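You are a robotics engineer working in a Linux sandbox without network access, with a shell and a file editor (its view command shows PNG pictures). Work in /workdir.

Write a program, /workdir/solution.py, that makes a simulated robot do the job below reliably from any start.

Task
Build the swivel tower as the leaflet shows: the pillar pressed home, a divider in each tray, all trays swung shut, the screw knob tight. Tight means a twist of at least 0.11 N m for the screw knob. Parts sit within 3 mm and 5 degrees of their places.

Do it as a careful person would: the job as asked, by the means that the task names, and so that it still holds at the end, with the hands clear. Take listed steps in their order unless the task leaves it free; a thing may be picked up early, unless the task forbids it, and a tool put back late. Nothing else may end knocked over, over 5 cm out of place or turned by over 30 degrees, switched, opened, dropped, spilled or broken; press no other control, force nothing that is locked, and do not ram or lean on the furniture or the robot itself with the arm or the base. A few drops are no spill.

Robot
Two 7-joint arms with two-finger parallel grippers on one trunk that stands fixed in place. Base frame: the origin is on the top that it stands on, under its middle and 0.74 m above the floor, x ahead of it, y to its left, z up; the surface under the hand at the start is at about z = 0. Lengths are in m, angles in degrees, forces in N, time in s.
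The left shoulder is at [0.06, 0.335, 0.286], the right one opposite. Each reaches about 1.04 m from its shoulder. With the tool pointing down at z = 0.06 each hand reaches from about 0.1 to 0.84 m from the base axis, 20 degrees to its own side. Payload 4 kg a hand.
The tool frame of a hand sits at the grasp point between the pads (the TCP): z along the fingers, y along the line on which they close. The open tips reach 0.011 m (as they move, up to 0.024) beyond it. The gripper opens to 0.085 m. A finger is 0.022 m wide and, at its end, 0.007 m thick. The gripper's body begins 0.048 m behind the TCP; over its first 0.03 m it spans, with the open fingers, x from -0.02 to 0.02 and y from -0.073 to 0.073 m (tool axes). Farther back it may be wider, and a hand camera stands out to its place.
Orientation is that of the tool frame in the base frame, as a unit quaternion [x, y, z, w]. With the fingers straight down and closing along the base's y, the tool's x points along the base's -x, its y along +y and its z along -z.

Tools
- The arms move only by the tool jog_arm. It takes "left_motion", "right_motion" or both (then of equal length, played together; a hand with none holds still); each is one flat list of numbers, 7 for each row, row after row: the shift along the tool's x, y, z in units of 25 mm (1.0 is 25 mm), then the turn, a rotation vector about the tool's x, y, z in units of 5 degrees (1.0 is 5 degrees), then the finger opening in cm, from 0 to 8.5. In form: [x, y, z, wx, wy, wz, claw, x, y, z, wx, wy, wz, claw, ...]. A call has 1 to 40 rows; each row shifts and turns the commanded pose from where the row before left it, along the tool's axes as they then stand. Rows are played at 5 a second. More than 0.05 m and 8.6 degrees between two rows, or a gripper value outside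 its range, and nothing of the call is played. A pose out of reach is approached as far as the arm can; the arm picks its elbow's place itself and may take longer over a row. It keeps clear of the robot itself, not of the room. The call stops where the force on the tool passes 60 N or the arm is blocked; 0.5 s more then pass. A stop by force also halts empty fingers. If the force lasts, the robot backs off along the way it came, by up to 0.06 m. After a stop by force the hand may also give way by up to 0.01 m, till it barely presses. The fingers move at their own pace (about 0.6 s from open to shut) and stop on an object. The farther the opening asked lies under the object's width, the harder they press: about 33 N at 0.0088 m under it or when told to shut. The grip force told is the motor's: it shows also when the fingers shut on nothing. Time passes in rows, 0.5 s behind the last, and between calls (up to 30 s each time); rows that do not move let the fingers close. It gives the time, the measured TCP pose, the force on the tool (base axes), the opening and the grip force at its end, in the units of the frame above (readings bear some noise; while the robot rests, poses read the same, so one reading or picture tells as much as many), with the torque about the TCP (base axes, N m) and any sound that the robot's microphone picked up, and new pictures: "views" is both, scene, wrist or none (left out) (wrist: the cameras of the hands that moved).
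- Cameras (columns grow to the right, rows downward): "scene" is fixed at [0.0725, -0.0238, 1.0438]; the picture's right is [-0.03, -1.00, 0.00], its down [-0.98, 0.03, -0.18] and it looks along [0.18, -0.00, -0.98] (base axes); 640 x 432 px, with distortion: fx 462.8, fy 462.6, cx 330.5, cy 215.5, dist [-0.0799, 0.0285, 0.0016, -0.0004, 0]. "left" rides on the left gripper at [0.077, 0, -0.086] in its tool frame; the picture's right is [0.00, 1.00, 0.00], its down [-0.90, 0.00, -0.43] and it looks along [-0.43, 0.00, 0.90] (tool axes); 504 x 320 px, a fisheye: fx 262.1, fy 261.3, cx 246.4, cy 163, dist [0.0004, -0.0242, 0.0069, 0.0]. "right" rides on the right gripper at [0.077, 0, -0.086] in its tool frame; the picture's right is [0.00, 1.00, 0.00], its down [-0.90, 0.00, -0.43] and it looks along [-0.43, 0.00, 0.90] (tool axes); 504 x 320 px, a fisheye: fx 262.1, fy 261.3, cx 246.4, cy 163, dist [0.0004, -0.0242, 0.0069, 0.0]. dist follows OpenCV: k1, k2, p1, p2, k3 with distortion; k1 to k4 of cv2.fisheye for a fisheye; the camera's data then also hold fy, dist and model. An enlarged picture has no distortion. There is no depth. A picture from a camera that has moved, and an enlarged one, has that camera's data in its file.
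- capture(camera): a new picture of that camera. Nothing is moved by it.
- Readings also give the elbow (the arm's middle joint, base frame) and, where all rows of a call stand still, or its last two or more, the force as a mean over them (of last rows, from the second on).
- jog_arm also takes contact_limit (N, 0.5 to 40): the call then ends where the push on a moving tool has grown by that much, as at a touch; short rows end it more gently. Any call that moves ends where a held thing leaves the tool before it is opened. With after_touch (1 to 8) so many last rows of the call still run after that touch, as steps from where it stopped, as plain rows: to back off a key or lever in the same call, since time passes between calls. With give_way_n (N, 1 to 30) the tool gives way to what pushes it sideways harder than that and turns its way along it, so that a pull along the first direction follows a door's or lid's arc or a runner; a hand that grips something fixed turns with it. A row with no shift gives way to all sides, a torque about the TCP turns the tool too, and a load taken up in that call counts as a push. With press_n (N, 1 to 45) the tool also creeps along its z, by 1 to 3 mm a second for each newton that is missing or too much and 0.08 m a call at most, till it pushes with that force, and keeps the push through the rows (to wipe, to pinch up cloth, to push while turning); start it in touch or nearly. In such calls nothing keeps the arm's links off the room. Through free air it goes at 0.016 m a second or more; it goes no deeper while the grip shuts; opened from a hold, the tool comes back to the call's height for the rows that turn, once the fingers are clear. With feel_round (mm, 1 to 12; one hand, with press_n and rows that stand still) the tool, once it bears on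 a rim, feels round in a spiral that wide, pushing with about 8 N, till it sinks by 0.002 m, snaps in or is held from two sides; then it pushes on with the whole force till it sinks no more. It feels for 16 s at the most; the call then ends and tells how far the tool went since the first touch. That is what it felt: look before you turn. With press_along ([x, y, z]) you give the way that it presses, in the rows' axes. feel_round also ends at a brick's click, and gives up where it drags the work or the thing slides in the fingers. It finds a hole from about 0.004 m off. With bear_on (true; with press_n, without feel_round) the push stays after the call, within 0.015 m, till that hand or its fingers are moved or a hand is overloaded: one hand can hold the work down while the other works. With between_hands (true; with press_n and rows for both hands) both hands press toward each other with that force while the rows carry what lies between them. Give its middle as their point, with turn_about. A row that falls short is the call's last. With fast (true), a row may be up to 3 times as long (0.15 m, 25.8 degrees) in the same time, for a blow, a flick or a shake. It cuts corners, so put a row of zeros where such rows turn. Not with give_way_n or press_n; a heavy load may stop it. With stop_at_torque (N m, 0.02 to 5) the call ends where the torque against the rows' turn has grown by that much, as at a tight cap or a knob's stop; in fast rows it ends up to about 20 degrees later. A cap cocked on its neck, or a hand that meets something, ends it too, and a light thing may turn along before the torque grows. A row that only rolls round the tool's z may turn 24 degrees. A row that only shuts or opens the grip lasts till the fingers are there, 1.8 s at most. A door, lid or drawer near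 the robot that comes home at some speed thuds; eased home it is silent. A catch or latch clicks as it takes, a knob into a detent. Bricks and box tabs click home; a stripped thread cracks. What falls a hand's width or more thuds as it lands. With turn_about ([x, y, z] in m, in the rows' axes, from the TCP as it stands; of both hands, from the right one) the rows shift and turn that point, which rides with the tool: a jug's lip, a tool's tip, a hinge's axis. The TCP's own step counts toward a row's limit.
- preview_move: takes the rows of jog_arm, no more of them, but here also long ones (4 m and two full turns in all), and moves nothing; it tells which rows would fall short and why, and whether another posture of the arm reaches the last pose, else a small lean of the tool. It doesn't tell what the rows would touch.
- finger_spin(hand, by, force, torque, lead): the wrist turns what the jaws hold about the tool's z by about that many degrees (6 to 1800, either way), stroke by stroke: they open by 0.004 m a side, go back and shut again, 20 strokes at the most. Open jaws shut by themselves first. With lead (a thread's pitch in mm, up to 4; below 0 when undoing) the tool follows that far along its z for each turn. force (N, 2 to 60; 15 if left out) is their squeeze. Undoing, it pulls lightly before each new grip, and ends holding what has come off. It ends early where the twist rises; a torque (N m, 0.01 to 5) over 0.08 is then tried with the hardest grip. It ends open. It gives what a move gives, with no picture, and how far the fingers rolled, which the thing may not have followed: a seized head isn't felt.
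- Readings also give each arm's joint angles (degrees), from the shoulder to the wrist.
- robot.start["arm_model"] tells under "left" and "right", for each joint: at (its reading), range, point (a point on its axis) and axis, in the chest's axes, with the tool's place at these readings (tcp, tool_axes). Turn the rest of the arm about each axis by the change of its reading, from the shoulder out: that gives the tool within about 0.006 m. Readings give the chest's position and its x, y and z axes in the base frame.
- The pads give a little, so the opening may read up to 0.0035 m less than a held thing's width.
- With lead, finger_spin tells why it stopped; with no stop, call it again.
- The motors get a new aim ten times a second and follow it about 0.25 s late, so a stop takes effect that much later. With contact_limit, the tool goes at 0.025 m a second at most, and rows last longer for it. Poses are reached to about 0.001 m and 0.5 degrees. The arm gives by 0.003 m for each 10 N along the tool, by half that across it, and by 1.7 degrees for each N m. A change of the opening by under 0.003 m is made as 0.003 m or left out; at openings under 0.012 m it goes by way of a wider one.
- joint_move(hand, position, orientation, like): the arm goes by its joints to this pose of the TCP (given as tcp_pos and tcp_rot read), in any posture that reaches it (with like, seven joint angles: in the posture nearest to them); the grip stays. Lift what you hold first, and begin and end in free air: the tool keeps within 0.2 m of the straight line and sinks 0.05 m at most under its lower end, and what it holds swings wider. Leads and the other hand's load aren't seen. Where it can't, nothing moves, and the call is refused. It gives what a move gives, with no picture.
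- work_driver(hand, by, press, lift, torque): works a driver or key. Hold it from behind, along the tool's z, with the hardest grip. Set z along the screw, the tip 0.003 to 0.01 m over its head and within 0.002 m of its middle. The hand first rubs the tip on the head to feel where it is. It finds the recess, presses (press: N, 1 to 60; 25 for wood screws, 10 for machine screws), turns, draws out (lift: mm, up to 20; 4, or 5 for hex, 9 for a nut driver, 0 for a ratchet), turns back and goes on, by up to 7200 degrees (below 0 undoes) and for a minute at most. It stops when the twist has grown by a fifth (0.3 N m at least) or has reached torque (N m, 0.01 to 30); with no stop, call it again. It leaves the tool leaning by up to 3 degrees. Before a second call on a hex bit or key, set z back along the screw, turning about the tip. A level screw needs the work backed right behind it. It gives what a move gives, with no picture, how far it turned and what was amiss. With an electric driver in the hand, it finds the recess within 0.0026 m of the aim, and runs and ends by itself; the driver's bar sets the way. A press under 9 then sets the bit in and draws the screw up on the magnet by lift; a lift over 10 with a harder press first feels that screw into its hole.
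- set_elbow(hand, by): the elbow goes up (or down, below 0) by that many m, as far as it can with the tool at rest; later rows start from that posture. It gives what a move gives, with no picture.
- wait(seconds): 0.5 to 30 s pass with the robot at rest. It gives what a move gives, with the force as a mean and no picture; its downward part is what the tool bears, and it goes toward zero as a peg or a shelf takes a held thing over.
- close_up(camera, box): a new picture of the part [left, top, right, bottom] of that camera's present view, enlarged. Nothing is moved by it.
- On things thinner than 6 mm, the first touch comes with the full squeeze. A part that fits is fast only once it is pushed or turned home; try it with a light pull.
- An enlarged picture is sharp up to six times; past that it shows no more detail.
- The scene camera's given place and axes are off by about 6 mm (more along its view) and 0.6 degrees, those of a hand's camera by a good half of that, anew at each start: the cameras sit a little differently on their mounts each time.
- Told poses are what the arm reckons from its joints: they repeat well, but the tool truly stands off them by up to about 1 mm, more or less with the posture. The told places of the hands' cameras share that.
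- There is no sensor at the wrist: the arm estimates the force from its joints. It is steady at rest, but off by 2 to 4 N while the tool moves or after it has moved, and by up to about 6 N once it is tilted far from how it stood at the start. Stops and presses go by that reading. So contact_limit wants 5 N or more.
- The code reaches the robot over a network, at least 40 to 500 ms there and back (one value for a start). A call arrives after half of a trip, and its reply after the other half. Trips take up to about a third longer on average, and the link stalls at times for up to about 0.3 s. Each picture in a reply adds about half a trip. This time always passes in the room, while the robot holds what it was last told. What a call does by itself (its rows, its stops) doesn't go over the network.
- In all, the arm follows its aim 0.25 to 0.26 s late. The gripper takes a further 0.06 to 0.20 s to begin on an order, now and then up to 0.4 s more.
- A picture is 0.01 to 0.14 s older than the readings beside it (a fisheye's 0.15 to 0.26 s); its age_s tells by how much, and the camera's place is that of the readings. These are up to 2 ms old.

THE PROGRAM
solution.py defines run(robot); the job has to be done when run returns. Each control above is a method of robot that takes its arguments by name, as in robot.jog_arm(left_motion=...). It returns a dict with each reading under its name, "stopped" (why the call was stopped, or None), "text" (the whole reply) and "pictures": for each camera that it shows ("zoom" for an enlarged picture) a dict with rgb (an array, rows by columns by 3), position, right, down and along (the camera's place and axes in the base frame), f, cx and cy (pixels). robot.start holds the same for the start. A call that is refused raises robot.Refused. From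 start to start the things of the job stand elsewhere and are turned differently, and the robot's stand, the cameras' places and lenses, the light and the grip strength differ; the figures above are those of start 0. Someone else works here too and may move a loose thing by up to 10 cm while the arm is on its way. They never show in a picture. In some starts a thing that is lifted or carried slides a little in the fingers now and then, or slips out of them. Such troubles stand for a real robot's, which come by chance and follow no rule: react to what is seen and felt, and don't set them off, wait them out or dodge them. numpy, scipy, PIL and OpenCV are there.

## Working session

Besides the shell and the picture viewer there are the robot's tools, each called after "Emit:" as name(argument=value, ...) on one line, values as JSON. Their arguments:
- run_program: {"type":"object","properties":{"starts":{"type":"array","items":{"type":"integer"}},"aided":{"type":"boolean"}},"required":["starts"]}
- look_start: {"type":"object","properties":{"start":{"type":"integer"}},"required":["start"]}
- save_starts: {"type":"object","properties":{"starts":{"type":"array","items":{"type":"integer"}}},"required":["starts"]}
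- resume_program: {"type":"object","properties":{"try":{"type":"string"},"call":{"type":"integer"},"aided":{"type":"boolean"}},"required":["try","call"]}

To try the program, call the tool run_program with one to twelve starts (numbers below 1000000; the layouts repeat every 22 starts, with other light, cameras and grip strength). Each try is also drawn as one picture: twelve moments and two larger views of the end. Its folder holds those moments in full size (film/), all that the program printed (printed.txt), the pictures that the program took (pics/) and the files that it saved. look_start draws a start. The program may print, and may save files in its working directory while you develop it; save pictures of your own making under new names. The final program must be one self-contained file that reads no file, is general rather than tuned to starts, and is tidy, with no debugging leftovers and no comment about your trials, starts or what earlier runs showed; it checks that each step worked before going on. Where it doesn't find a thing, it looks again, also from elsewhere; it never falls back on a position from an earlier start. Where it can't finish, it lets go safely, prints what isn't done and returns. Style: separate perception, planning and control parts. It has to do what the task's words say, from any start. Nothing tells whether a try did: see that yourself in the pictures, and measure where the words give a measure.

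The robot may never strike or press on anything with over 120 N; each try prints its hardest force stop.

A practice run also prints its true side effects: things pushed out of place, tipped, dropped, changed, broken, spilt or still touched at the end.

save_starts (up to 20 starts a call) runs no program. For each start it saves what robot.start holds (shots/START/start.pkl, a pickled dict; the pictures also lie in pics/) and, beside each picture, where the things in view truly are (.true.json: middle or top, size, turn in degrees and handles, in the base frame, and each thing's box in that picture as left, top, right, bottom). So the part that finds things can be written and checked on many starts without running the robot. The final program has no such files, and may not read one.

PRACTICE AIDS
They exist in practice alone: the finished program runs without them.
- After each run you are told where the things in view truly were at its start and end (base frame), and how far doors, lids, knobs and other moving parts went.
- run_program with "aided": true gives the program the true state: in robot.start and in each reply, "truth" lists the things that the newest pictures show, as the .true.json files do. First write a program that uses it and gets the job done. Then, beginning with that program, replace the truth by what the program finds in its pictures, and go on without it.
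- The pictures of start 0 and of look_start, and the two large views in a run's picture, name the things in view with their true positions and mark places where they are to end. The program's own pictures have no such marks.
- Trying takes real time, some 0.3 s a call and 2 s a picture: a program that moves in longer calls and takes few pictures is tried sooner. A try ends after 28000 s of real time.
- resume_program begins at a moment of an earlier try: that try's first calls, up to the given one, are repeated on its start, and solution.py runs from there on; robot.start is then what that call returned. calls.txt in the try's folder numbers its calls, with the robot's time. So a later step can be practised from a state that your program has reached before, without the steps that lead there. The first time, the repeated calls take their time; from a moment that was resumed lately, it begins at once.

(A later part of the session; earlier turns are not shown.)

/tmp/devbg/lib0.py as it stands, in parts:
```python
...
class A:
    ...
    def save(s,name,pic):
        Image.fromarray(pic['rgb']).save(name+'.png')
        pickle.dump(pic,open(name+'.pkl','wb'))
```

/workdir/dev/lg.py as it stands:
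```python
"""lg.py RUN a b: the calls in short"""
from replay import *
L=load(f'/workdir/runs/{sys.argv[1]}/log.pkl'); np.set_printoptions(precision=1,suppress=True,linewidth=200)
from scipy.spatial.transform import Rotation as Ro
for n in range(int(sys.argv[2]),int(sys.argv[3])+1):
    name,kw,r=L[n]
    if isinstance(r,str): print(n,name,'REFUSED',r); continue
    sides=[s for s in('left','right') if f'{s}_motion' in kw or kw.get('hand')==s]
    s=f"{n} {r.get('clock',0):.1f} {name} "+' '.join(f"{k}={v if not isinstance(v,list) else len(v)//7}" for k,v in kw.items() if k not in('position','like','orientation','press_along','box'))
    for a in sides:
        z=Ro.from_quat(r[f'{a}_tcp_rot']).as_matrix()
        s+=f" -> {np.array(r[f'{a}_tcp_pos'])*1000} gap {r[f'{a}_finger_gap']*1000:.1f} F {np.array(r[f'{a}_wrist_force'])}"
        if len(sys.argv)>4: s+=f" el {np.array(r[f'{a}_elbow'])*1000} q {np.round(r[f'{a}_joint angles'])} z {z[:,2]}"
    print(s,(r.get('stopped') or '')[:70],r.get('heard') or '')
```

Emit:
run_program(starts=[26,27,28,29,30,31,32,34,57,60,62,63])

```text
start 26: the program ran to its end; ended at 615 s after 358 calls; force stops 0; side effects: none; picture: runs/027_start26/film.png
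truly, at the start (base frame, m): tower foot middle [0.206, -0.118, 0.076], turned -79.0 degrees; blue round tray middle [0.029, -0.191, 0.012], turned 8.0 degrees; white divider middle [0.43, -0.283, 0.018], turned 0.0 degrees; green round tray middle [0.053, 0.129, 0.012], turned -84.0 degrees; white divider middle [0.43, -0.309, 0.018], turned 0.0 degrees; yellow round tray middle [0.232, -0.299, 0.012], turned -139.0 degrees; white divider middle [0.43, -0.335, 0.018], turned 0.0 degrees; orange round tray middle [0.206, 0.03, 0.012], turned 106.0 degrees; white divider middle [0.43, -0.361, 0.018], turned 0.0 degrees; red round tray middle [0.376, 0.076, 0.012], turned -90.0 degrees; white divider middle [0.43, -0.387, 0.018], turned 0.0 degrees; tower lid middle [0.403, -0.076, 0.012], turned 103.0 degrees; white pillar middle [0.425, -0.18, 0.068], turned -90.0 degrees; screw knob middle [0.36, -0.247, 0.011], turned 98.0 degrees; yellow pot lid middle [0.44, -0.498, 0.013], turned -90.0 degrees; sloping panel middle [0.305, -0.487, 0.043], turned -90.0 degrees
truly, at the end (base frame, m): tower foot middle [0.23, -0.098, 0.076], turned -108.0 degrees; blue round tray middle [0.226, -0.103, 0.027], turned -108.0 degrees; green round tray middle [0.226, -0.103, 0.051], turned -108.0 degrees; yellow round tray middle [0.226, -0.103, 0.075], turned -108.0 degrees; orange round tray middle [0.226, -0.103, 0.099], turned -108.0 degrees; red round tray middle [0.226, -0.103, 0.123], turned -108.0 degrees; tower lid middle [0.233, -0.097, 0.148], turned -108.0 degrees; white pillar middle [0.235, -0.055, 0.08], turned -138.0 degrees; screw knob middle [0.269, -0.118, 0.154], turned -176.0 degrees; leaflet middle [0.589, -0.14, 0.133], turned -90.0 degrees; jute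 twine reel middle [0.345, 0.165, 0.022], turned -90.0 degrees; black thread reel middle [0.175, -0.44, 0.017], turned -90.0 degrees; grooved base middle [0.25, -0.75, 0.008], turned -90.0 degrees; sloping panel middle [0.305, -0.487, 0.043], turned -90.0 degrees
stroke 247 445 sunk 1.3 tower -2.7 False
stroke 248 693 sunk 2.0 tower -1.7 False
stroke 248 940 sunk 1.7 tower -2.2 False
stroke 248 1188 sunk 2.3 tower -3.2 False
stroke 247 1435 sunk 1.7 tower -1.9 False
stroke 247 1680 sunk 1.1 tower -0.2 False
stroke 248 1929 sunk 0.9 tower -0.1 False
stroke 181 2109 sunk 0.9 tower -0.9 False
stroke 16 2125 sunk 0.0 tower 0.0 False
stroke 16 2141 sunk 0.1 tower -0.1 False
stroke 16 2158 sunk 0.1 tower -0.4 False
stroke 16 2173 sunk 0.0 tower 0.4 False
stroke 16 2189 sunk 0.4 tower -0.4 False
stroke 16 2205 sunk 0.2 tower -1.4 False
stroke 16 2220 sunk 0.5 tower -9.7 False
The tower is built.

start 27: the program ran to its end; ended at 580 s after 183 calls; force stops 0; side effects: none; picture: runs/027_start27/film.png
truly, at the start (base frame, m): tower foot middle [0.298, 0.027, 0.076], turned -98.0 degrees; blue round tray middle [0.175, -0.141, 0.012], turned -101.0 degrees; white divider middle [0.48, -0.133, 0.018], turned 0.0 degrees; green round tray middle [0.215, 0.33, 0.012], turned -7.0 degrees; white divider middle [0.48, -0.159, 0.018], turned 0.0 degrees; yellow round tray middle [0.333, -0.188, 0.012], turned -142.0 degrees; white divider middle [0.48, -0.185, 0.018], turned 0.0 degrees; orange round tray middle [0.229, 0.173, 0.012], turned -83.0 degrees; white divider middle [0.48, -0.211, 0.018], turned 0.0 degrees; red round tray middle [0.414, 0.194, 0.012], turned -96.0 degrees; white divider middle [0.48, -0.237, 0.018], turned 0.0 degrees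; tower lid middle [0.457, 0.068, 0.012], turned -100.0 degrees; white pillar middle [0.475, -0.03, 0.068], turned -90.0 degrees; screw knob middle [0.161, 0.057, 0.011], turned -24.0 degrees; jute twine reel middle [0.395, 0.315, 0.022], turned -90.0 degrees; leaflet middle [0.639, 0.01, 0.133], turned -90.0 degrees
truly, at the end (base frame, m): tower foot middle [0.298, 0.028, 0.076], turned -99.0 degrees; blue round tray middle [0.294, 0.022, 0.027], turned -99.0 degrees; white divider middle [0.48, -0.141, 0.016], turned 0.0 degrees; green round tray middle [0.215, 0.33, 0.012], turned -7.0 degrees; white divider middle [0.479, -0.159, 0.018], turned 0.0 degrees; yellow round tray middle [0.333, -0.188, 0.012], turned -142.0 degrees; white divider middle [0.48, -0.185, 0.018], turned 0.0 degrees; orange round tray middle [0.229, 0.173, 0.012], turned -83.0 degrees; white divider middle [0.48, -0.211, 0.018], turned 0.0 degrees; red round tray middle [0.414, 0.194, 0.012], turned -96.0 degrees; white divider middle [0.48, -0.237, 0.018], turned 0.0 degrees; tower lid middle [0.457, 0.068, 0.012], turned -100.0 degrees; white pillar middle [0.295, 0.072, 0.08], turned -68.0 degrees; screw knob middle [0.161, 0.057, 0.011], turned -24.0 degrees; jute twine reel middle [0.395, 0.315, 0.022], turned -90.0 degrees; leaflet middle [0.639, 0.01, 0.133], turned -90.0 degrees
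divider of the blue tray: the left arm fell short: stopped in row 4 (left hand): the held thing left the tool; the commanded pose is now the measured one
divider of the blue tray: the fingers met something on their way
divider of the blue tray: no hand can get at it
divider of the blue tray: no hand can get at it
divider of the blue tray: no hand can get at it
divider of the blue tray: no hand can get at it
divider of the blue tray: no hand can get at it
divider of the blue tray: no hand can get at it
divider of the blue tray: no hand can get at it
divider of the blue tray: no hand can get at it
Stopped: Defeat('the divider of the blue tray would not go into its place'). Not done: divider of the blue tray, green tray, divider of the green tray, yellow tray, divider of the yellow tray, orange tray, divider of the orange tray, red tray, divider of the red tray, lid, knob, tightening.

start 28: the program ran to its end; ended at 688 s after 373 calls; force stops 0; side effects: none; picture: runs/027_start28/film.png
truly, at the start (base frame, m): tower foot middle [0.31, 0.252, 0.076], turned -92.0 degrees; blue round tray middle [0.184, 0.1, 0.012], turned 32.0 degrees; white divider middle [0.48, 0.067, 0.018], turned 0.0 degrees; green round tray middle [0.299, 0.47, 0.012], turned 180.0 degrees; white divider middle [0.48, 0.041, 0.018], turned 0.0 degrees; yellow round tray middle [0.344, 0.101, 0.012], turned -146.0 degrees; white divider middle [0.48, 0.015, 0.018], turned 0.0 degrees; orange round tray middle [0.157, 0.424, 0.012], turned -177.0 degrees; white divider middle [0.48, -0.011, 0.018], turned 0.0 degrees; red round tray middle [0.418, 0.404, 0.012], turned 98.0 degrees; white divider middle [0.48, -0.037, 0.018], turned 0.0 degrees; tower lid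 middle [0.446, 0.281, 0.012], turned -90.0 degrees; white pillar middle [0.475, 0.17, 0.068], turned -90.0 degrees; screw knob middle [0.182, 0.308, 0.011], turned -176.0 degrees; jute twine reel middle [0.395, 0.515, 0.022], turned -90.0 degrees; big cardboard bundle middle [0.465, 0.77, 0.018], turned -90.0 degrees
truly, at the end (base frame, m): tower foot middle [0.32, 0.257, 0.076], turned -102.0 degrees; blue round tray middle [0.315, 0.251, 0.027], turned -102.0 degrees; green round tray middle [0.315, 0.251, 0.051], turned -102.0 degrees; yellow round tray middle [0.316, 0.252, 0.075], turned -102.0 degrees; orange round tray middle [0.316, 0.251, 0.099], turned -102.0 degrees; red round tray middle [0.316, 0.252, 0.123], turned -102.0 degrees; tower lid middle [0.323, 0.259, 0.148], turned -102.0 degrees; white pillar middle [0.32, 0.301, 0.08], turned -87.0 degrees; screw knob middle [0.36, 0.242, 0.158], turned -151.0 degrees; tall slotted panel middle [0.504, -0.4, 0.037], turned -90.0 degrees; medium slotted panel middle [0.47, -0.4, 0.03], turned -90.0 degrees; low slotted panel middle [0.436, -0.4, 0.023], turned -90.0 degrees; sloping panel middle [0.355, -0.239, 0.043], turned -90.0 degrees; leaflet middle [0.639, -0.4, 0.133], turned -90.0 degrees; sloping panel middle [0.355, -0.205, 0.043], turned -90.0 degrees; orange pot lid middle [0.49, -0.228, 0.013], turned -90.0 degrees
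blue tray: the right arm fell short: stopped in row 2 (right hand): the held thing left the tool; the commanded pose is now the measured one
orange tray: the fingers met something on their way
divider of the orange tray: the left arm fell short: stopped in row 9 (left hand): the held thing left the tool; the commanded pose is now the measured one
stroke 248 447 sunk 8.1 tower -3.9 False
The tower is built.

start 29: the program ran to its end; ended at 675 s after 378 calls; force stops 0; side effects: none; picture: runs/027_start29/film.png
truly, at the start (base frame, m): tower foot middle [0.24, -0.056, 0.076], turned 93.0 degrees; blue round tray middle [0.255, -0.21, 0.012], turned -177.0 degrees; white divider middle [0.48, -0.233, 0.018], turned 0.0 degrees; green round tray middle [0.168, 0.214, 0.012], turned 66.0 degrees; white divider middle [0.48, -0.259, 0.018], turned 0.0 degrees; yellow round tray middle [0.372, -0.171, 0.012], turned 4.0 degrees; white divider middle [0.48, -0.285, 0.018], turned 0.0 degrees; orange round tray middle [0.188, 0.081, 0.012], turned 70.0 degrees; white divider middle [0.48, -0.311, 0.018], turned 0.0 degrees; red round tray middle [0.432, 0.133, 0.012], turned -86.0 degrees; white divider middle [0.48, -0.337, 0.018], turned 0.0 degrees; tower lid middle [0.392, 0.0, 0.012], turned -110.0 degrees; white pillar middle [0.475, -0.13, 0.068], turned -90.0 degrees; screw knob middle [0.361, -0.277, 0.011], turned -109.0 degrees; jute twine reel middle [0.395, 0.215, 0.022], turned -90.0 degrees; leaflet middle [0.639, -0.09, 0.133], turned -90.0 degrees
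truly, at the end (base frame, m): tower foot middle [0.226, -0.066, 0.076], turned 80.0 degrees; blue round tray middle [0.229, -0.06, 0.027], turned 80.0 degrees; green round tray middle [0.229, -0.06, 0.051], turned 80.0 degrees; yellow round tray middle [0.229, -0.06, 0.075], turned 80.0 degrees; orange round tray middle [0.229, -0.06, 0.099], turned 80.0 degrees; red round tray middle [0.229, -0.06, 0.123], turned 80.0 degrees; tower lid middle [0.223, -0.068, 0.148], turned 80.0 degrees; white pillar middle [0.227, -0.11, 0.08], turned -115.0 degrees; screw knob middle [0.185, -0.052, 0.154], turned 62.0 degrees; jute twine reel middle [0.395, 0.215, 0.022], turned -90.0 degrees; black thread reel middle [0.225, -0.39, 0.017], turned -90.0 degrees; red pot lid middle [0.22, -0.5, 0.013], turned -90.0 degrees; grooved base middle [0.3, -0.7, 0.008], turned -90.0 degrees
blue tray: the fingers met something on their way
yellow tray: the fingers met something on their way
stroke 247 446 sunk 1.3 tower 0.1 False
stroke 248 694 sunk 0.8 tower -0.3 False
stroke 248 943 sunk 1.0 tower -1.5 False
stroke 248 1193 sunk 1.2 tower -0.3 False
stroke 248 1394 sunk 1.6 tower -0.6 True
stroke 247 1640 sunk 1.2 tower -0.3 False
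stroke 248 1887 sunk 1.3 tower -0.6 False
stroke 223 2111 sunk 1.2 tower -0.5 False
stroke 16 2127 sunk 0.1 tower 0.2 False
stroke 16 2142 sunk 0.1 tower -0.3 False
stroke 16 2159 sunk 0.4 tower -0.2 False
stroke 16 2174 sunk 0.5 tower -0.3 False
stroke 16 2190 sunk 0.6 tower -10.5 False
The tower is built.

start 30: the program ran to its end; ended at 719 s after 388 calls; force stops 0; side effects: none; picture: runs/027_start30/film.png
truly, at the start (base frame, m): tower foot middle [0.189, -0.108, 0.076], turned 2.0 degrees; blue round tray middle [0.217, -0.262, 0.012], turned -66.0 degrees; white divider middle [0.48, -0.233, 0.018], turned 0.0 degrees; green round tray middle [0.16, 0.229, 0.012], turned -82.0 degrees; white divider middle [0.48, -0.259, 0.018], turned 0.0 degrees; yellow round tray middle [0.369, -0.314, 0.012], turned -10.0 degrees; white divider middle [0.48, -0.285, 0.018], turned 0.0 degrees; orange round tray middle [0.294, 0.073, 0.012], turned -87.0 degrees; white divider middle [0.48, -0.311, 0.018], turned 0.0 degrees; red round tray middle [0.462, 0.119, 0.012], turned 119.0 degrees; white divider middle [0.48, -0.337, 0.018], turned 0.0 degrees; tower lid middle [0.365, -0.117, 0.012], turned -5.0 degrees; white pillar middle [0.475, -0.13, 0.068], turned -90.0 degrees; screw knob middle [0.642, -0.365, 0.011], turned 84.0 degrees; jute twine reel middle [0.395, 0.215, 0.022], turned -90.0 degrees; leaflet middle [0.639, -0.09, 0.133], turned -90.0 degrees
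truly, at the end (base frame, m): tower foot middle [0.193, -0.1, 0.076], turned -4.0 degrees; blue round tray middle [0.199, -0.103, 0.027], turned -4.0 degrees; green round tray middle [0.199, -0.103, 0.051], turned -4.0 degrees; yellow round tray middle [0.199, -0.103, 0.075], turned -4.0 degrees; orange round tray middle [0.199, -0.103, 0.099], turned -4.0 degrees; red round tray middle [0.199, -0.103, 0.123], turned -4.0 degrees; tower lid middle [0.191, -0.098, 0.148], turned -4.0 degrees; white pillar middle [0.15, -0.107, 0.08], turned -124.0 degrees; screw knob middle [0.202, -0.058, 0.154], turned -10.0 degrees; sloping panel middle [0.355, -0.471, 0.043], turned -90.0 degrees; sloping panel middle [0.355, -0.437, 0.043], turned -90.0 degrees; sloping panel middle [0.355, -0.505, 0.043], turned -90.0 degrees; sloping panel middle [0.355, -0.539, 0.043], turned -90.0 degrees; yellow pot lid middle [0.49, -0.448, 0.013], turned -90.0 degrees; orange pot lid middle [0.49, -0.528, 0.013], turned -90.0 degrees; black thread reel middle [0.225, -0.39, 0.017], turned -90.0 degrees
stroke 248 448 sunk 0.9 tower 0.4 False
stroke 248 695 sunk 1.3 tower -0.3 False
stroke 248 942 sunk 2.2 tower -0.2 False
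stroke 247 1189 sunk 2.6 tower -0.2 False
stroke 248 1436 sunk 2.2 tower 0.2 False
stroke 248 1684 sunk 2.0 tower 0.1 False
stroke 247 1930 sunk 2.0 tower -0.3 False
stroke 180 2109 sunk 1.9 tower -0.4 False
stroke 16 2125 sunk 0.1 tower 0.0 False
stroke 16 2141 sunk 0.2 tower 0.2 False
stroke 16 2157 sunk 0.0 tower 0.1 False
stroke 16 2173 sunk 0.2 tower -0.0 False
stroke 16 2189 sunk 0.1 tower 0.1 False
stroke 16 2205 sunk 0.2 tower 0.0 False
stroke 16 2220 sunk 0.8 tower -0.1 False
stroke 16 2237 sunk 2.8 tower -0.5 False
stroke 16 2252 sunk 2.6 tower -1.5 False
The tower is built.

start 31: the program ran to its end; ended at 653 s after 374 calls; force stops 0; side effects: none; picture: runs/027_start31/film.png
truly, at the start (base frame, m): tower foot middle [0.279, -0.303, 0.076], turned 13.0 degrees; blue round tray middle [0.094, -0.457, 0.012], turned -33.0 degrees; white divider middle [0.48, -0.433, 0.018], turned 0.0 degrees; green round tray middle [0.26, 0.029, 0.012], turned -176.0 degrees; white divider middle [0.48, -0.459, 0.018], turned 0.0 degrees; yellow round tray middle [0.354, -0.466, 0.012], turned -172.0 degrees; white divider middle [0.48, -0.485, 0.018], turned 0.0 degrees; orange round tray middle [0.213, -0.141, 0.012], turned -93.0 degrees; white divider middle [0.48, -0.511, 0.018], turned 0.0 degrees; red round tray middle [0.482, -0.089, 0.012], turned 175.0 degrees; white divider middle [0.48, -0.537, 0.018], turned 0.0 degrees; tower lid middle [0.44, -0.225, 0.012], turned -100.0 degrees; white pillar middle [0.475, -0.33, 0.068], turned -90.0 degrees; screw knob middle [0.229, -0.492, 0.011], turned 90.0 degrees; sloping panel middle [0.355, -0.637, 0.043], turned -90.0 degrees; leaflet middle [0.643, -0.248, 0.133], turned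 -90.0 degrees
truly, at the end (base frame, m): tower foot middle [0.281, -0.298, 0.076], turned 17.0 degrees; blue round tray middle [0.287, -0.298, 0.027], turned 16.0 degrees; green round tray middle [0.287, -0.298, 0.051], turned 16.0 degrees; yellow round tray middle [0.287, -0.298, 0.075], turned 16.0 degrees; orange round tray middle [0.287, -0.298, 0.099], turned 16.0 degrees; red round tray middle [0.288, -0.298, 0.123], turned 16.0 degrees; tower lid middle [0.277, -0.296, 0.148], turned 17.0 degrees; white pillar middle [0.243, -0.319, 0.08], turned -164.0 degrees; screw knob middle [0.275, -0.255, 0.154], turned -42.0 degrees; sloping panel middle [0.355, -0.637, 0.043], turned -90.0 degrees; sloping panel middle [0.355, -0.671, 0.043], turned -90.0 degrees; yellow pot lid middle [0.49, -0.648, 0.013], turned -90.0 degrees; jute twine reel middle [0.395, 0.015, 0.022], turned -90.0 degrees; sloping panel middle [0.355, -0.705, 0.043], turned -90.0 degrees; black thread reel middle [0.225, -0.59, 0.017], turned -90.0 degrees; leaflet middle [0.643, -0.248, 0.133], turned -90.0 degrees
stroke 248 439 sunk 1.3 tower 0.1 False
stroke 248 687 sunk 1.3 tower 0.1 False
stroke 248 935 sunk 1.4 tower 0.1 False
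stroke 247 1182 sunk 1.6 tower 0.3 False
stroke 248 1429 sunk 1.6 tower 0.3 False
stroke 248 1675 sunk 1.2 tower 0.0 False
stroke 248 1923 sunk 1.2 tower 0.2 False
stroke 187 2109 sunk 1.0 tower -0.3 False
stroke 16 2126 sunk 0.1 tower -0.8 False
stroke 16 2142 sunk 0.0 tower 1.0 False
stroke 16 2158 sunk 0.3 tower -0.3 False
stroke 12 2170 sunk 1.1 tower 0.2 False
stroke 16 2185 sunk 2.8 tower 0.3 False
stroke 16 2188 sunk 1.3 tower 3.1 True
The tower is built.

start 32: the program ran to its end; ended at 680 s after 376 calls; force stops 0; side effects: none; picture: runs/027_start32/film.png
truly, at the start (base frame, m): tower foot middle [0.236, -0.008, 0.076], turned -77.0 degrees; blue round tray middle [0.067, -0.183, 0.012], turned -48.0 degrees; white divider middle [0.43, -0.183, 0.018], turned 0.0 degrees; green round tray middle [0.183, 0.285, 0.012], turned -100.0 degrees; white divider middle [0.43, -0.209, 0.018], turned 0.0 degrees; yellow round tray middle [0.258, -0.155, 0.012], turned 76.0 degrees; white divider middle [0.43, -0.235, 0.018], turned 0.0 degrees; orange round tray middle [0.216, 0.151, 0.012], turned -90.0 degrees; white divider middle [0.43, -0.261, 0.018], turned 0.0 degrees; red round tray middle [0.364, 0.183, 0.012], turned -83.0 degrees; white divider middle [0.43, -0.287, 0.018], turned 0.0 degrees; tower lid middle [0.404, 0.046, 0.012], turned -75.0 degrees; white pillar middle [0.425, -0.08, 0.068], turned -90.0 degrees; screw knob middle [0.179, -0.262, 0.011], turned 13.0 degrees; leaflet middle [0.585, -0.055, 0.133], turned -89.0 degrees; jute twine reel middle [0.345, 0.265, 0.022], turned -90.0 degrees
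truly, at the end (base frame, m): tower foot middle [0.246, 0.001, 0.076], turned -90.0 degrees; blue round tray middle [0.243, -0.005, 0.027], turned -90.0 degrees; green round tray middle [0.243, -0.005, 0.051], turned -90.0 degrees; yellow round tray middle [0.242, -0.005, 0.075], turned -90.0 degrees; orange round tray middle [0.243, -0.005, 0.099], turned -90.0 degrees; red round tray middle [0.243, -0.005, 0.123], turned -90.0 degrees; tower lid middle [0.248, 0.004, 0.148], turned -90.0 degrees; white pillar middle [0.236, 0.044, 0.08], turned -120.0 degrees; screw knob middle [0.289, -0.005, 0.154], turned 44.0 degrees; leaflet middle [0.586, -0.051, 0.133], turned -89.0 degrees; jute twine reel middle [0.345, 0.265, 0.022], turned -90.0 degrees; black thread reel middle [0.175, -0.34, 0.017], turned -90.0 degrees; sloping panel middle [0.305, -0.387, 0.043], turned -90.0 degrees
stroke 248 440 sunk 2.9 tower -0.2 False
stroke 248 686 sunk 2.1 tower -0.1 False
stroke 248 933 sunk 1.0 tower -1.0 False
stroke 247 1179 sunk 2.0 tower -1.3 False
stroke 247 1426 sunk 2.3 tower -2.8 False
stroke 248 1673 sunk 2.4 tower 0.2 False
stroke 247 1919 sunk 2.5 tower -2.1 False
stroke 191 2110 sunk 1.6 tower -1.2 False
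stroke 16 2126 sunk 0.2 tower -0.0 False
stroke 16 2142 sunk 0.0 tower -0.1 False
stroke 16 2158 sunk 0.0 tower -0.1 False
stroke 16 2175 sunk 0.0 tower 0.1 False
stroke 16 2190 sunk 0.1 tower -0.2 False
stroke 16 2206 sunk 0.0 tower -0.0 False
stroke 16 2222 sunk 0.1 tower -0.5 False
stroke 16 2237 sunk 1.1 tower -3.5 False
The tower is built.

start 34: the program ran to its end; ended at 884 s after 338 calls; force stops 0; side effects: none; picture: runs/027_start34/film.png
truly, at the start (base frame, m): tower foot middle [0.229, -0.074, 0.076], turned 15.0 degrees; blue round tray middle [0.055, -0.162, 0.012], turned 12.0 degrees; white divider middle [0.48, -0.233, 0.018], turned 0.0 degrees; green round tray middle [0.279, 0.23, 0.012], turned 180.0 degrees; white divider middle [0.48, -0.259, 0.018], turned 0.0 degrees; yellow round tray middle [0.352, -0.293, 0.012], turned -167.0 degrees; white divider middle [0.48, -0.285, 0.018], turned 0.0 degrees; orange round tray middle [0.196, 0.106, 0.012], turned -102.0 degrees; white divider middle [0.48, -0.311, 0.018], turned 0.0 degrees; red round tray middle [0.356, 0.097, 0.012], turned -96.0 degrees; white divider middle [0.48, -0.337, 0.018], turned 0.0 degrees; tower lid middle [0.462, -0.038, 0.012], turned 19.0 degrees; white pillar middle [0.475, -0.13, 0.068], turned -90.0 degrees; screw knob middle [0.399, -0.169, 0.011], turned -168.0 degrees; jute twine reel middle [0.395, 0.215, 0.022], turned -90.0 degrees; leaflet middle [0.642, -0.084, 0.133], turned -90.0 degrees
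truly, at the end (base frame, m): tower foot middle [0.228, -0.073, 0.076], turned 15.0 degrees; blue round tray middle [0.235, -0.074, 0.027], turned 15.0 degrees; green round tray middle [0.235, -0.074, 0.051], turned 15.0 degrees; yellow round tray middle [0.235, -0.074, 0.075], turned 16.0 degrees; white divider middle [0.236, -0.081, 0.076], turned -165.0 degrees; orange round tray middle [0.235, -0.074, 0.099], turned 16.0 degrees; white divider middle [0.478, -0.32, 0.016], turned -1.0 degrees; red round tray middle [0.356, 0.097, 0.012], turned -96.0 degrees; white divider middle [0.48, -0.337, 0.018], turned 0.0 degrees; tower lid middle [0.462, -0.038, 0.012], turned 19.0 degrees; white pillar middle [0.189, -0.093, 0.08], turned -120.0 degrees; screw knob middle [0.399, -0.169, 0.011], turned -168.0 degrees; sloping panel middle [0.355, -0.437, 0.043], turned -90.0 degrees; sloping panel middle [0.355, -0.471, 0.043], turned -90.0 degrees; yellow pot lid middle [0.49, -0.448, 0.013], turned -90.0 degrees; sloping panel middle [0.355, -0.505, 0.043], turned -90.0 degrees
divider of the green tray: the left arm fell short: stopped in row 3 (left hand): the held thing left the tool; the commanded pose is now the measured one
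divider of the orange tray: the right arm fell short: stopped in row 3 (right hand): the held thing left the tool; the commanded pose is now the measured one
divider of the orange tray: no hand can get at it
divider of the orange tray: no hand can get at it
divider of the orange tray: no hand can get at it
divider of the orange tray: no hand can get at it
divider of the orange tray: no hand can get at it
divider of the orange tray: no hand can get at it
divider of the orange tray: no hand can get at it
divider of the orange tray: no hand can get at it
divider of the orange tray: no hand can get at it
Stopped: Defeat('the divider of the orange tray would not go into its place'). Not done: divider of the orange tray, red tray, divider of the red tray, lid, knob, tightening.

start 57: the program ran to its end; ended at 605 s after 366 calls; force stops 0; side effects: none; picture: runs/027_start57/film.png
truly, at the start (base frame, m): tower foot middle [0.215, 0.53, 0.076], turned 106.0 degrees; blue round tray middle [0.181, 0.38, 0.012], turned 88.0 degrees; white divider middle [0.48, 0.367, 0.018], turned 0.0 degrees; green round tray middle [0.105, 0.798, 0.012], turned 86.0 degrees; white divider middle [0.48, 0.341, 0.018], turned 0.0 degrees; yellow round tray middle [0.301, 0.333, 0.012], turned 178.0 degrees; white divider middle [0.48, 0.315, 0.018], turned 0.0 degrees; orange round tray middle [0.265, 0.716, 0.012], turned -104.0 degrees; white divider middle [0.48, 0.289, 0.018], turned 0.0 degrees; red round tray middle [0.435, 0.709, 0.012], turned -109.0 degrees; white divider middle [0.48, 0.263, 0.018], turned 0.0 degrees; tower lid middle [0.382, 0.56, 0.012], turned -87.0 degrees; white pillar middle [0.475, 0.47, 0.068], turned -90.0 degrees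; screw knob middle [0.423, 0.45, 0.011], turned -162.0 degrees; sloping panel middle [0.355, 0.095, 0.043], turned -90.0 degrees; sloping panel middle [0.355, 0.061, 0.043], turned -90.0 degrees
truly, at the end (base frame, m): tower foot middle [0.211, 0.529, 0.076], turned 102.0 degrees; blue round tray middle [0.212, 0.535, 0.027], turned 101.0 degrees; green round tray middle [0.212, 0.535, 0.051], turned 101.0 degrees; yellow round tray middle [0.212, 0.535, 0.075], turned 101.0 degrees; orange round tray middle [0.212, 0.535, 0.099], turned 101.0 degrees; red round tray middle [0.212, 0.535, 0.123], turned 101.0 degrees; tower lid middle [0.209, 0.526, 0.148], turned 102.0 degrees; white pillar middle [0.229, 0.489, 0.08], turned -64.0 degrees; screw knob middle [0.168, 0.526, 0.154], turned 88.0 degrees; medium slotted panel middle [0.47, -0.1, 0.03], turned -90.0 degrees; tall slotted panel middle [0.504, -0.1, 0.037], turned -90.0 degrees; low slotted panel middle [0.436, -0.1, 0.023], turned -90.0 degrees; leaflet middle [0.639, -0.1, 0.133], turned -90.0 degrees; grooved base middle [0.3, -0.1, 0.008], turned -90.0 degrees; sloping panel middle [0.355, 0.061, 0.043], turned -90.0 degrees; black thread reel middle [0.225, 0.21, 0.017], turned -90.0 degrees
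stroke 240 439 sunk 0.6 tower -0.2 False
stroke 239 679 sunk 0.7 tower -0.2 False
stroke 240 919 sunk 0.8 tower 0.2 False
stroke 239 1158 sunk 0.9 tower -0.6 False
stroke 240 1398 sunk 1.1 tower -0.3 False
stroke 239 1639 sunk 0.9 tower 1.0 False
stroke 239 1877 sunk 0.9 tower 0.2 False
stroke 233 2111 sunk 0.7 tower -0.6 False
stroke 16 2127 sunk 0.1 tower 0.4 False
stroke 16 2143 sunk 0.0 tower -0.3 False
stroke 16 2159 sunk 0.0 tower -0.1 False
stroke 16 2175 sunk 1.3 tower -2.2 False
stroke 16 2190 sunk 1.5 tower -1.3 False
stroke 16 2206 sunk 2.1 tower 0.2 False
stroke 16 2222 sunk 2.0 tower -0.5 False
The tower is built.

start 60: the program ran to its end; ended at 825 s after 433 calls; force stops 0; side effects: none; picture: runs/027_start60/film.png
truly, at the start (base frame, m): tower foot middle [0.239, -0.185, 0.076], turned -35.0 degrees; blue round tray middle [0.22, -0.362, 0.012], turned 91.0 degrees; white divider middle [0.48, -0.333, 0.018], turned 0.0 degrees; green round tray middle [0.217, 0.12, 0.012], turned -94.0 degrees; white divider middle [0.48, -0.359, 0.018], turned 0.0 degrees; yellow round tray middle [0.349, -0.364, 0.012], turned -165.0 degrees; white divider middle [0.48, -0.385, 0.018], turned 0.0 degrees; orange round tray middle [0.184, 0.003, 0.012], turned -83.0 degrees; white divider middle [0.48, -0.411, 0.018], turned 0.0 degrees; red round tray middle [0.417, 0.01, 0.012], turned 103.0 degrees; white divider middle [0.48, -0.437, 0.018], turned 0.0 degrees; tower lid middle [0.412, -0.129, 0.012], turned -100.0 degrees; white pillar middle [0.475, -0.23, 0.068], turned -90.0 degrees; screw knob middle [0.336, -0.469, 0.011], turned -103.0 degrees; jute twine reel middle [0.395, 0.115, 0.022], turned -90.0 degrees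; leaflet middle [0.644, -0.202, 0.133], turned -90.0 degrees
truly, at the end (base frame, m): tower foot middle [0.246, -0.181, 0.076], turned -41.0 degrees; blue round tray middle [0.25, -0.187, 0.027], turned -40.0 degrees; green round tray middle [0.249, -0.186, 0.051], turned -41.0 degrees; yellow round tray middle [0.249, -0.186, 0.075], turned -41.0 degrees; orange round tray middle [0.249, -0.186, 0.099], turned -41.0 degrees; red round tray middle [0.249, -0.186, 0.123], turned -41.0 degrees; white divider middle [0.244, -0.19, 0.124], turned -41.0 degrees; tower lid middle [0.245, -0.177, 0.148], turned -41.0 degrees; white pillar middle [0.207, -0.159, 0.08], turned -56.0 degrees; screw knob middle [0.278, -0.152, 0.154], turned 111.0 degrees; jute twine reel middle [0.395, 0.115, 0.022], turned -90.0 degrees; big cardboard bundle middle [0.465, 0.37, 0.018], turned -90.0 degrees; leaflet middle [0.644, -0.202, 0.133], turned -90.0 degrees; black thread reel middle [0.225, -0.49, 0.017], turned -90.0 degrees
blue tray: its sleeve caught on the rod
green tray: the left arm fell short: stopped in row 4 (left hand): the held thing left the tool; the commanded pose is now the measured one
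divider of the green tray: its place is out of reach with this grip
orange tray: the fingers met something on their way
stroke 247 447 sunk 2.1 tower -0.6 False
stroke 249 697 sunk 2.3 tower -0.1 False
stroke 247 943 sunk 1.0 tower -0.5 False
stroke 248 1192 sunk 2.6 tower -1.3 False
stroke 248 1438 sunk 3.3 tower -0.2 False
stroke 247 1684 sunk 1.6 tower -0.6 False
stroke 247 1931 sunk 1.6 tower -0.2 False
stroke 179 2112 sunk 1.3 tower -0.3 False
stroke 16 2127 sunk 0.1 tower -0.3 False
stroke 16 2143 sunk 0.1 tower 0.1 False
stroke 16 2159 sunk 0.1 tower 0.1 False
stroke 16 2175 sunk 0.1 tower 0.0 False
stroke 16 2192 sunk 0.5 tower -0.1 False
stroke 16 2208 sunk 0.2 tower 0.1 False
stroke 16 2223 sunk 1.7 tower -0.4 False
stroke 16 2239 sunk 2.6 tower -0.3 False
The tower is built.

start 62: the program ran to its end; ended at 676 s after 378 calls; force stops 0; side effects: brown bundle was pushed out of place; picture: runs/027_start62/film.png
truly, at the start (base frame, m): tower foot middle [0.224, -0.081, 0.076], turned -102.0 degrees; blue round tray middle [0.176, -0.239, 0.012], turned -101.0 degrees; white divider middle [0.48, -0.183, 0.018], turned 0.0 degrees; green round tray middle [0.203, 0.257, 0.012], turned 175.0 degrees; white divider middle [0.48, -0.209, 0.018], turned 0.0 degrees; yellow round tray middle [0.375, -0.221, 0.012], turned -160.0 degrees; white divider middle [0.48, -0.235, 0.018], turned 0.0 degrees; orange round tray middle [0.187, 0.119, 0.012], turned 173.0 degrees; white divider middle [0.48, -0.261, 0.018], turned 0.0 degrees; red round tray middle [0.336, 0.16, 0.012], turned 102.0 degrees; white divider middle [0.48, -0.287, 0.018], turned 0.0 degrees; tower lid middle [0.472, 0.051, 0.012], turned -3.0 degrees; white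 pillar middle [0.475, -0.08, 0.068], turned -90.0 degrees; screw knob middle [0.388, -0.328, 0.011], turned -80.0 degrees; jute twine reel middle [0.395, 0.265, 0.022], turned -90.0 degrees; leaflet middle [0.64, -0.028, 0.133], turned -91.0 degrees
truly, at the end (base frame, m): tower foot middle [0.237, -0.076, 0.076], turned -122.0 degrees; blue round tray middle [0.232, -0.08, 0.027], turned -121.0 degrees; green round tray middle [0.232, -0.08, 0.051], turned -121.0 degrees; yellow round tray middle [0.232, -0.08, 0.075], turned -121.0 degrees; orange round tray middle [0.232, -0.08, 0.099], turned -121.0 degrees; red round tray middle [0.232, -0.079, 0.123], turned -121.0 degrees; white divider middle [0.226, -0.077, 0.124], turned 59.0 degrees; tower lid middle [0.241, -0.075, 0.148], turned -121.0 degrees; white pillar middle [0.252, -0.034, 0.08], turned -77.0 degrees; screw knob middle [0.271, -0.103, 0.154], turned -64.0 degrees; leaflet middle [0.602, 0.208, 0.133], turned -93.0 degrees; jute twine reel middle [0.395, 0.265, 0.022], turned -90.0 degrees; black thread reel middle [0.225, -0.34, 0.017], turned -90.0 degrees; sloping panel middle [0.355, -0.387, 0.043], turned -90.0 degrees; sloping panel middle [0.355, -0.421, 0.043], turned -90.0 degrees; sloping panel middle [0.355, -0.455, 0.043], turned -90.0 degrees
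lid: it met something above its place
stroke 247 447 sunk 2.0 tower 0.1 False
stroke 247 693 sunk 1.0 tower -1.0 False
stroke 247 939 sunk 1.1 tower -0.3 False
stroke 248 1187 sunk 1.0 tower 0.1 False
stroke 248 1433 sunk 1.2 tower 0.2 False
stroke 248 1682 sunk 0.6 tower -0.3 False
stroke 247 1927 sunk 2.2 tower -0.2 False
stroke 183 2109 sunk 1.2 tower 0.7 False
stroke 16 2124 sunk 0.1 tower 0.1 False
stroke 16 2140 sunk 0.1 tower 0.1 False
stroke 16 2156 sunk 0.1 tower 0.1 False
stroke 16 2172 sunk 0.1 tower -0.4 False
stroke 16 2187 sunk 1.3 tower -0.4 False
stroke 16 2203 sunk 0.2 tower -1.6 False
stroke 16 2219 sunk 0.6 tower -14.2 False
The tower is built.

start 63: the program ran to its end; ended at 603 s after 375 calls; force stops 0; side effects: none; picture: runs/027_start63/film.png
truly, at the start (base frame, m): tower foot middle [0.296, 0.211, 0.076], turned -177.0 degrees; blue round tray middle [0.143, 0.047, 0.012], turned 134.0 degrees; white divider middle [0.48, 0.067, 0.018], turned 0.0 degrees; green round tray middle [0.282, 0.53, 0.012], turned -86.0 degrees; white divider middle [0.48, 0.041, 0.018], turned 0.0 degrees; yellow round tray middle [0.319, 0.041, 0.012], turned -104.0 degrees; white divider middle [0.48, 0.015, 0.018], turned 0.0 degrees; orange round tray middle [0.213, 0.361, 0.012], turned -89.0 degrees; white divider middle [0.48, -0.011, 0.018], turned 0.0 degrees; red round tray middle [0.47, 0.414, 0.012], turned 169.0 degrees; white divider middle [0.48, -0.037, 0.018], turned 0.0 degrees; tower lid middle [0.436, 0.257, 0.012], turned -91.0 degrees; white pillar middle [0.475, 0.17, 0.068], turned -90.0 degrees; screw knob middle [0.599, -0.067, 0.011], turned 85.0 degrees; jute twine reel middle [0.395, 0.515,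 0.022], turned -90.0 degrees; sloping panel middle [0.355, -0.137, 0.043], turned -90.0 degrees
truly, at the end (base frame, m): tower foot middle [0.306, 0.204, 0.076], turned 168.0 degrees; blue round tray middle [0.3, 0.207, 0.027], turned 169.0 degrees; green round tray middle [0.3, 0.207, 0.051], turned 169.0 degrees; yellow round tray middle [0.3, 0.208, 0.075], turned 169.0 degrees; orange round tray middle [0.3, 0.208, 0.099], turned 169.0 degrees; white divider middle [0.303, 0.214, 0.1], turned -11.0 degrees; red round tray middle [0.3, 0.208, 0.123], turned 169.0 degrees; white divider middle [0.303, 0.214, 0.124], turned -11.0 degrees; tower lid middle [0.308, 0.201, 0.148], turned 169.0 degrees; white pillar middle [0.35, 0.204, 0.08], turned -102.0 degrees; screw knob middle [0.291, 0.163, 0.154], turned 107.0 degrees; jute twine reel middle [0.395, 0.515, 0.022], turned -90.0 degrees; black thread reel middle [0.225, -0.09, 0.017], turned -90.0 degrees; big cardboard bundle middle [0.465, 0.77, 0.018], turned -90.0 degrees; sloping panel middle [0.355, -0.137, 0.043], turned -90.0 degrees; leaflet middle [0.639, 0.21, 0.133], turned -90.0 degrees
stroke 247 438 sunk 1.7 tower -0.3 False
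stroke 248 686 sunk 0.8 tower 0.1 False
stroke 248 934 sunk 1.0 tower -0.4 False
stroke 248 1181 sunk 1.4 tower -0.1 False
stroke 248 1429 sunk 1.9 tower 0.2 False
stroke 248 1677 sunk 1.6 tower 0.1 False
stroke 248 1924 sunk 1.2 tower 0.4 False
stroke 186 2110 sunk 0.5 tower -0.8 False
stroke 16 2126 sunk 0.1 tower 0.0 False
stroke 16 2143 sunk 0.1 tower -0.3 False
stroke 16 2158 sunk 0.0 tower -0.0 False
stroke 14 2172 sunk 0.1 tower 0.6 False
stroke 16 2188 sunk 1.5 tower -0.5 False
stroke 16 2203 sunk 1.8 tower -1.6 False
stroke 16 2219 sunk 0.6 tower -12.2 False
The tower is built.
```

View /workdir/runs/027_start62/film.png

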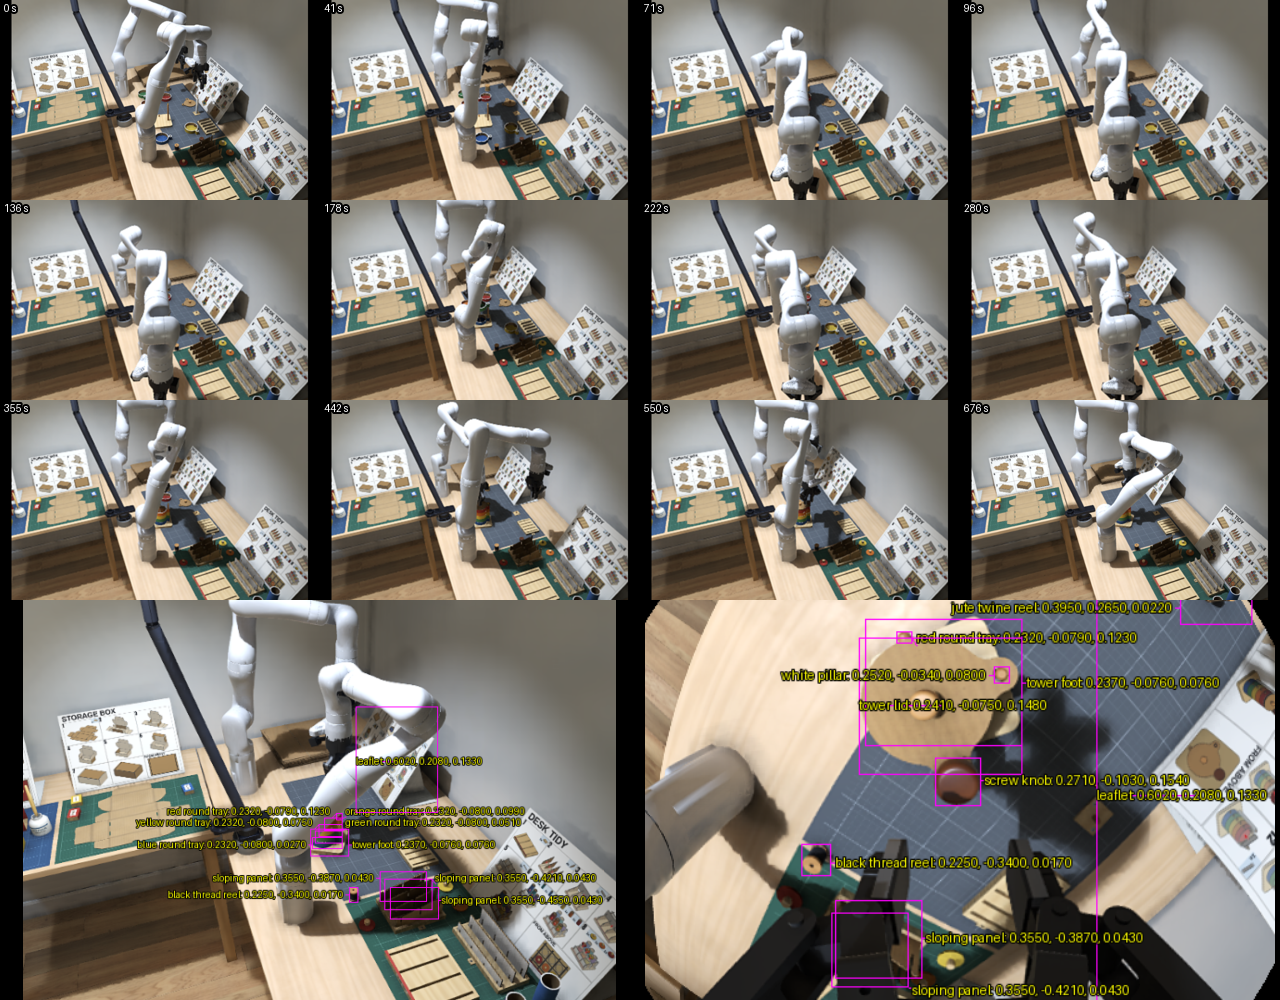

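```bash
cd /workdir/dev; OMP_NUM_THREADS=1 python3 lg.py 027_start62 1 378 q | awk '{ if ($0 ~ /left_motion|hand=left/) print }' | cut -c1-210 | awk -F'[][]' '{split($2,a," "); if (a[2]>330) print}' | head -40
```

```text
74 147.4 jog_arm left_motion=12 -> [440.4 330.7 319. ] gap 11.9 F [-3.1 -1.9  0.7] el [140.  272.8 695. ] q [ 40.  13.  51.  94. -10.  78.  38.] z [-0. -0. -1.]  
75 149.0 jog_arm left_motion=2 -> [440.4 330.3 319.1] gap 11.9 F [-3.3 -2.2  0.4] el [139.  272.8 694.9] q [ 40.  13.  51.  94. -10.  78.  38.] z [-0. -0. -1.]  
156 293.8 jog_arm left_motion=12 -> [439.5 331.  319.8] gap 11.9 F [-0.7 -3.1  2.4] el [140.  262.9 694.1] q [ 45.  14.  57.  94. -11.  78.  41.] z [-0.  0. -1.]  
```

```bash
cd /workdir/runs/027_start62; ls film; python3 -c "
from PIL import Image; import glob
fs=sorted(glob.glob('film/*'))[:12]
ims=[Image.open(f) for f in fs]; print(ims[0].size)
W,H=ims[0].size
box=(int(W*.42),int(H*.12),int(W*.85),int(H*.72))
c=[i.crop(box) for i in ims]; w,h=c[0].size
k=320/w; c=[i.resize((320,int(h*k))) for i in c]; w,h=c[0].size
M=Image.new('RGB',(4*w,3*h))
for n,i in enumerate(c): M.paste(i,(n%4*w,n//4*h))
M.save('/workdir/dev/v.png')
"
```

```text
00_0s.png
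01_41s.png
02_71s.png
03_96s.png
04_136s.png
05_178s.png
06_222s.png
07_280s.png
08_355s.png
09_442s.png
10_550s.png
11_676s.png
(640, 400)
```

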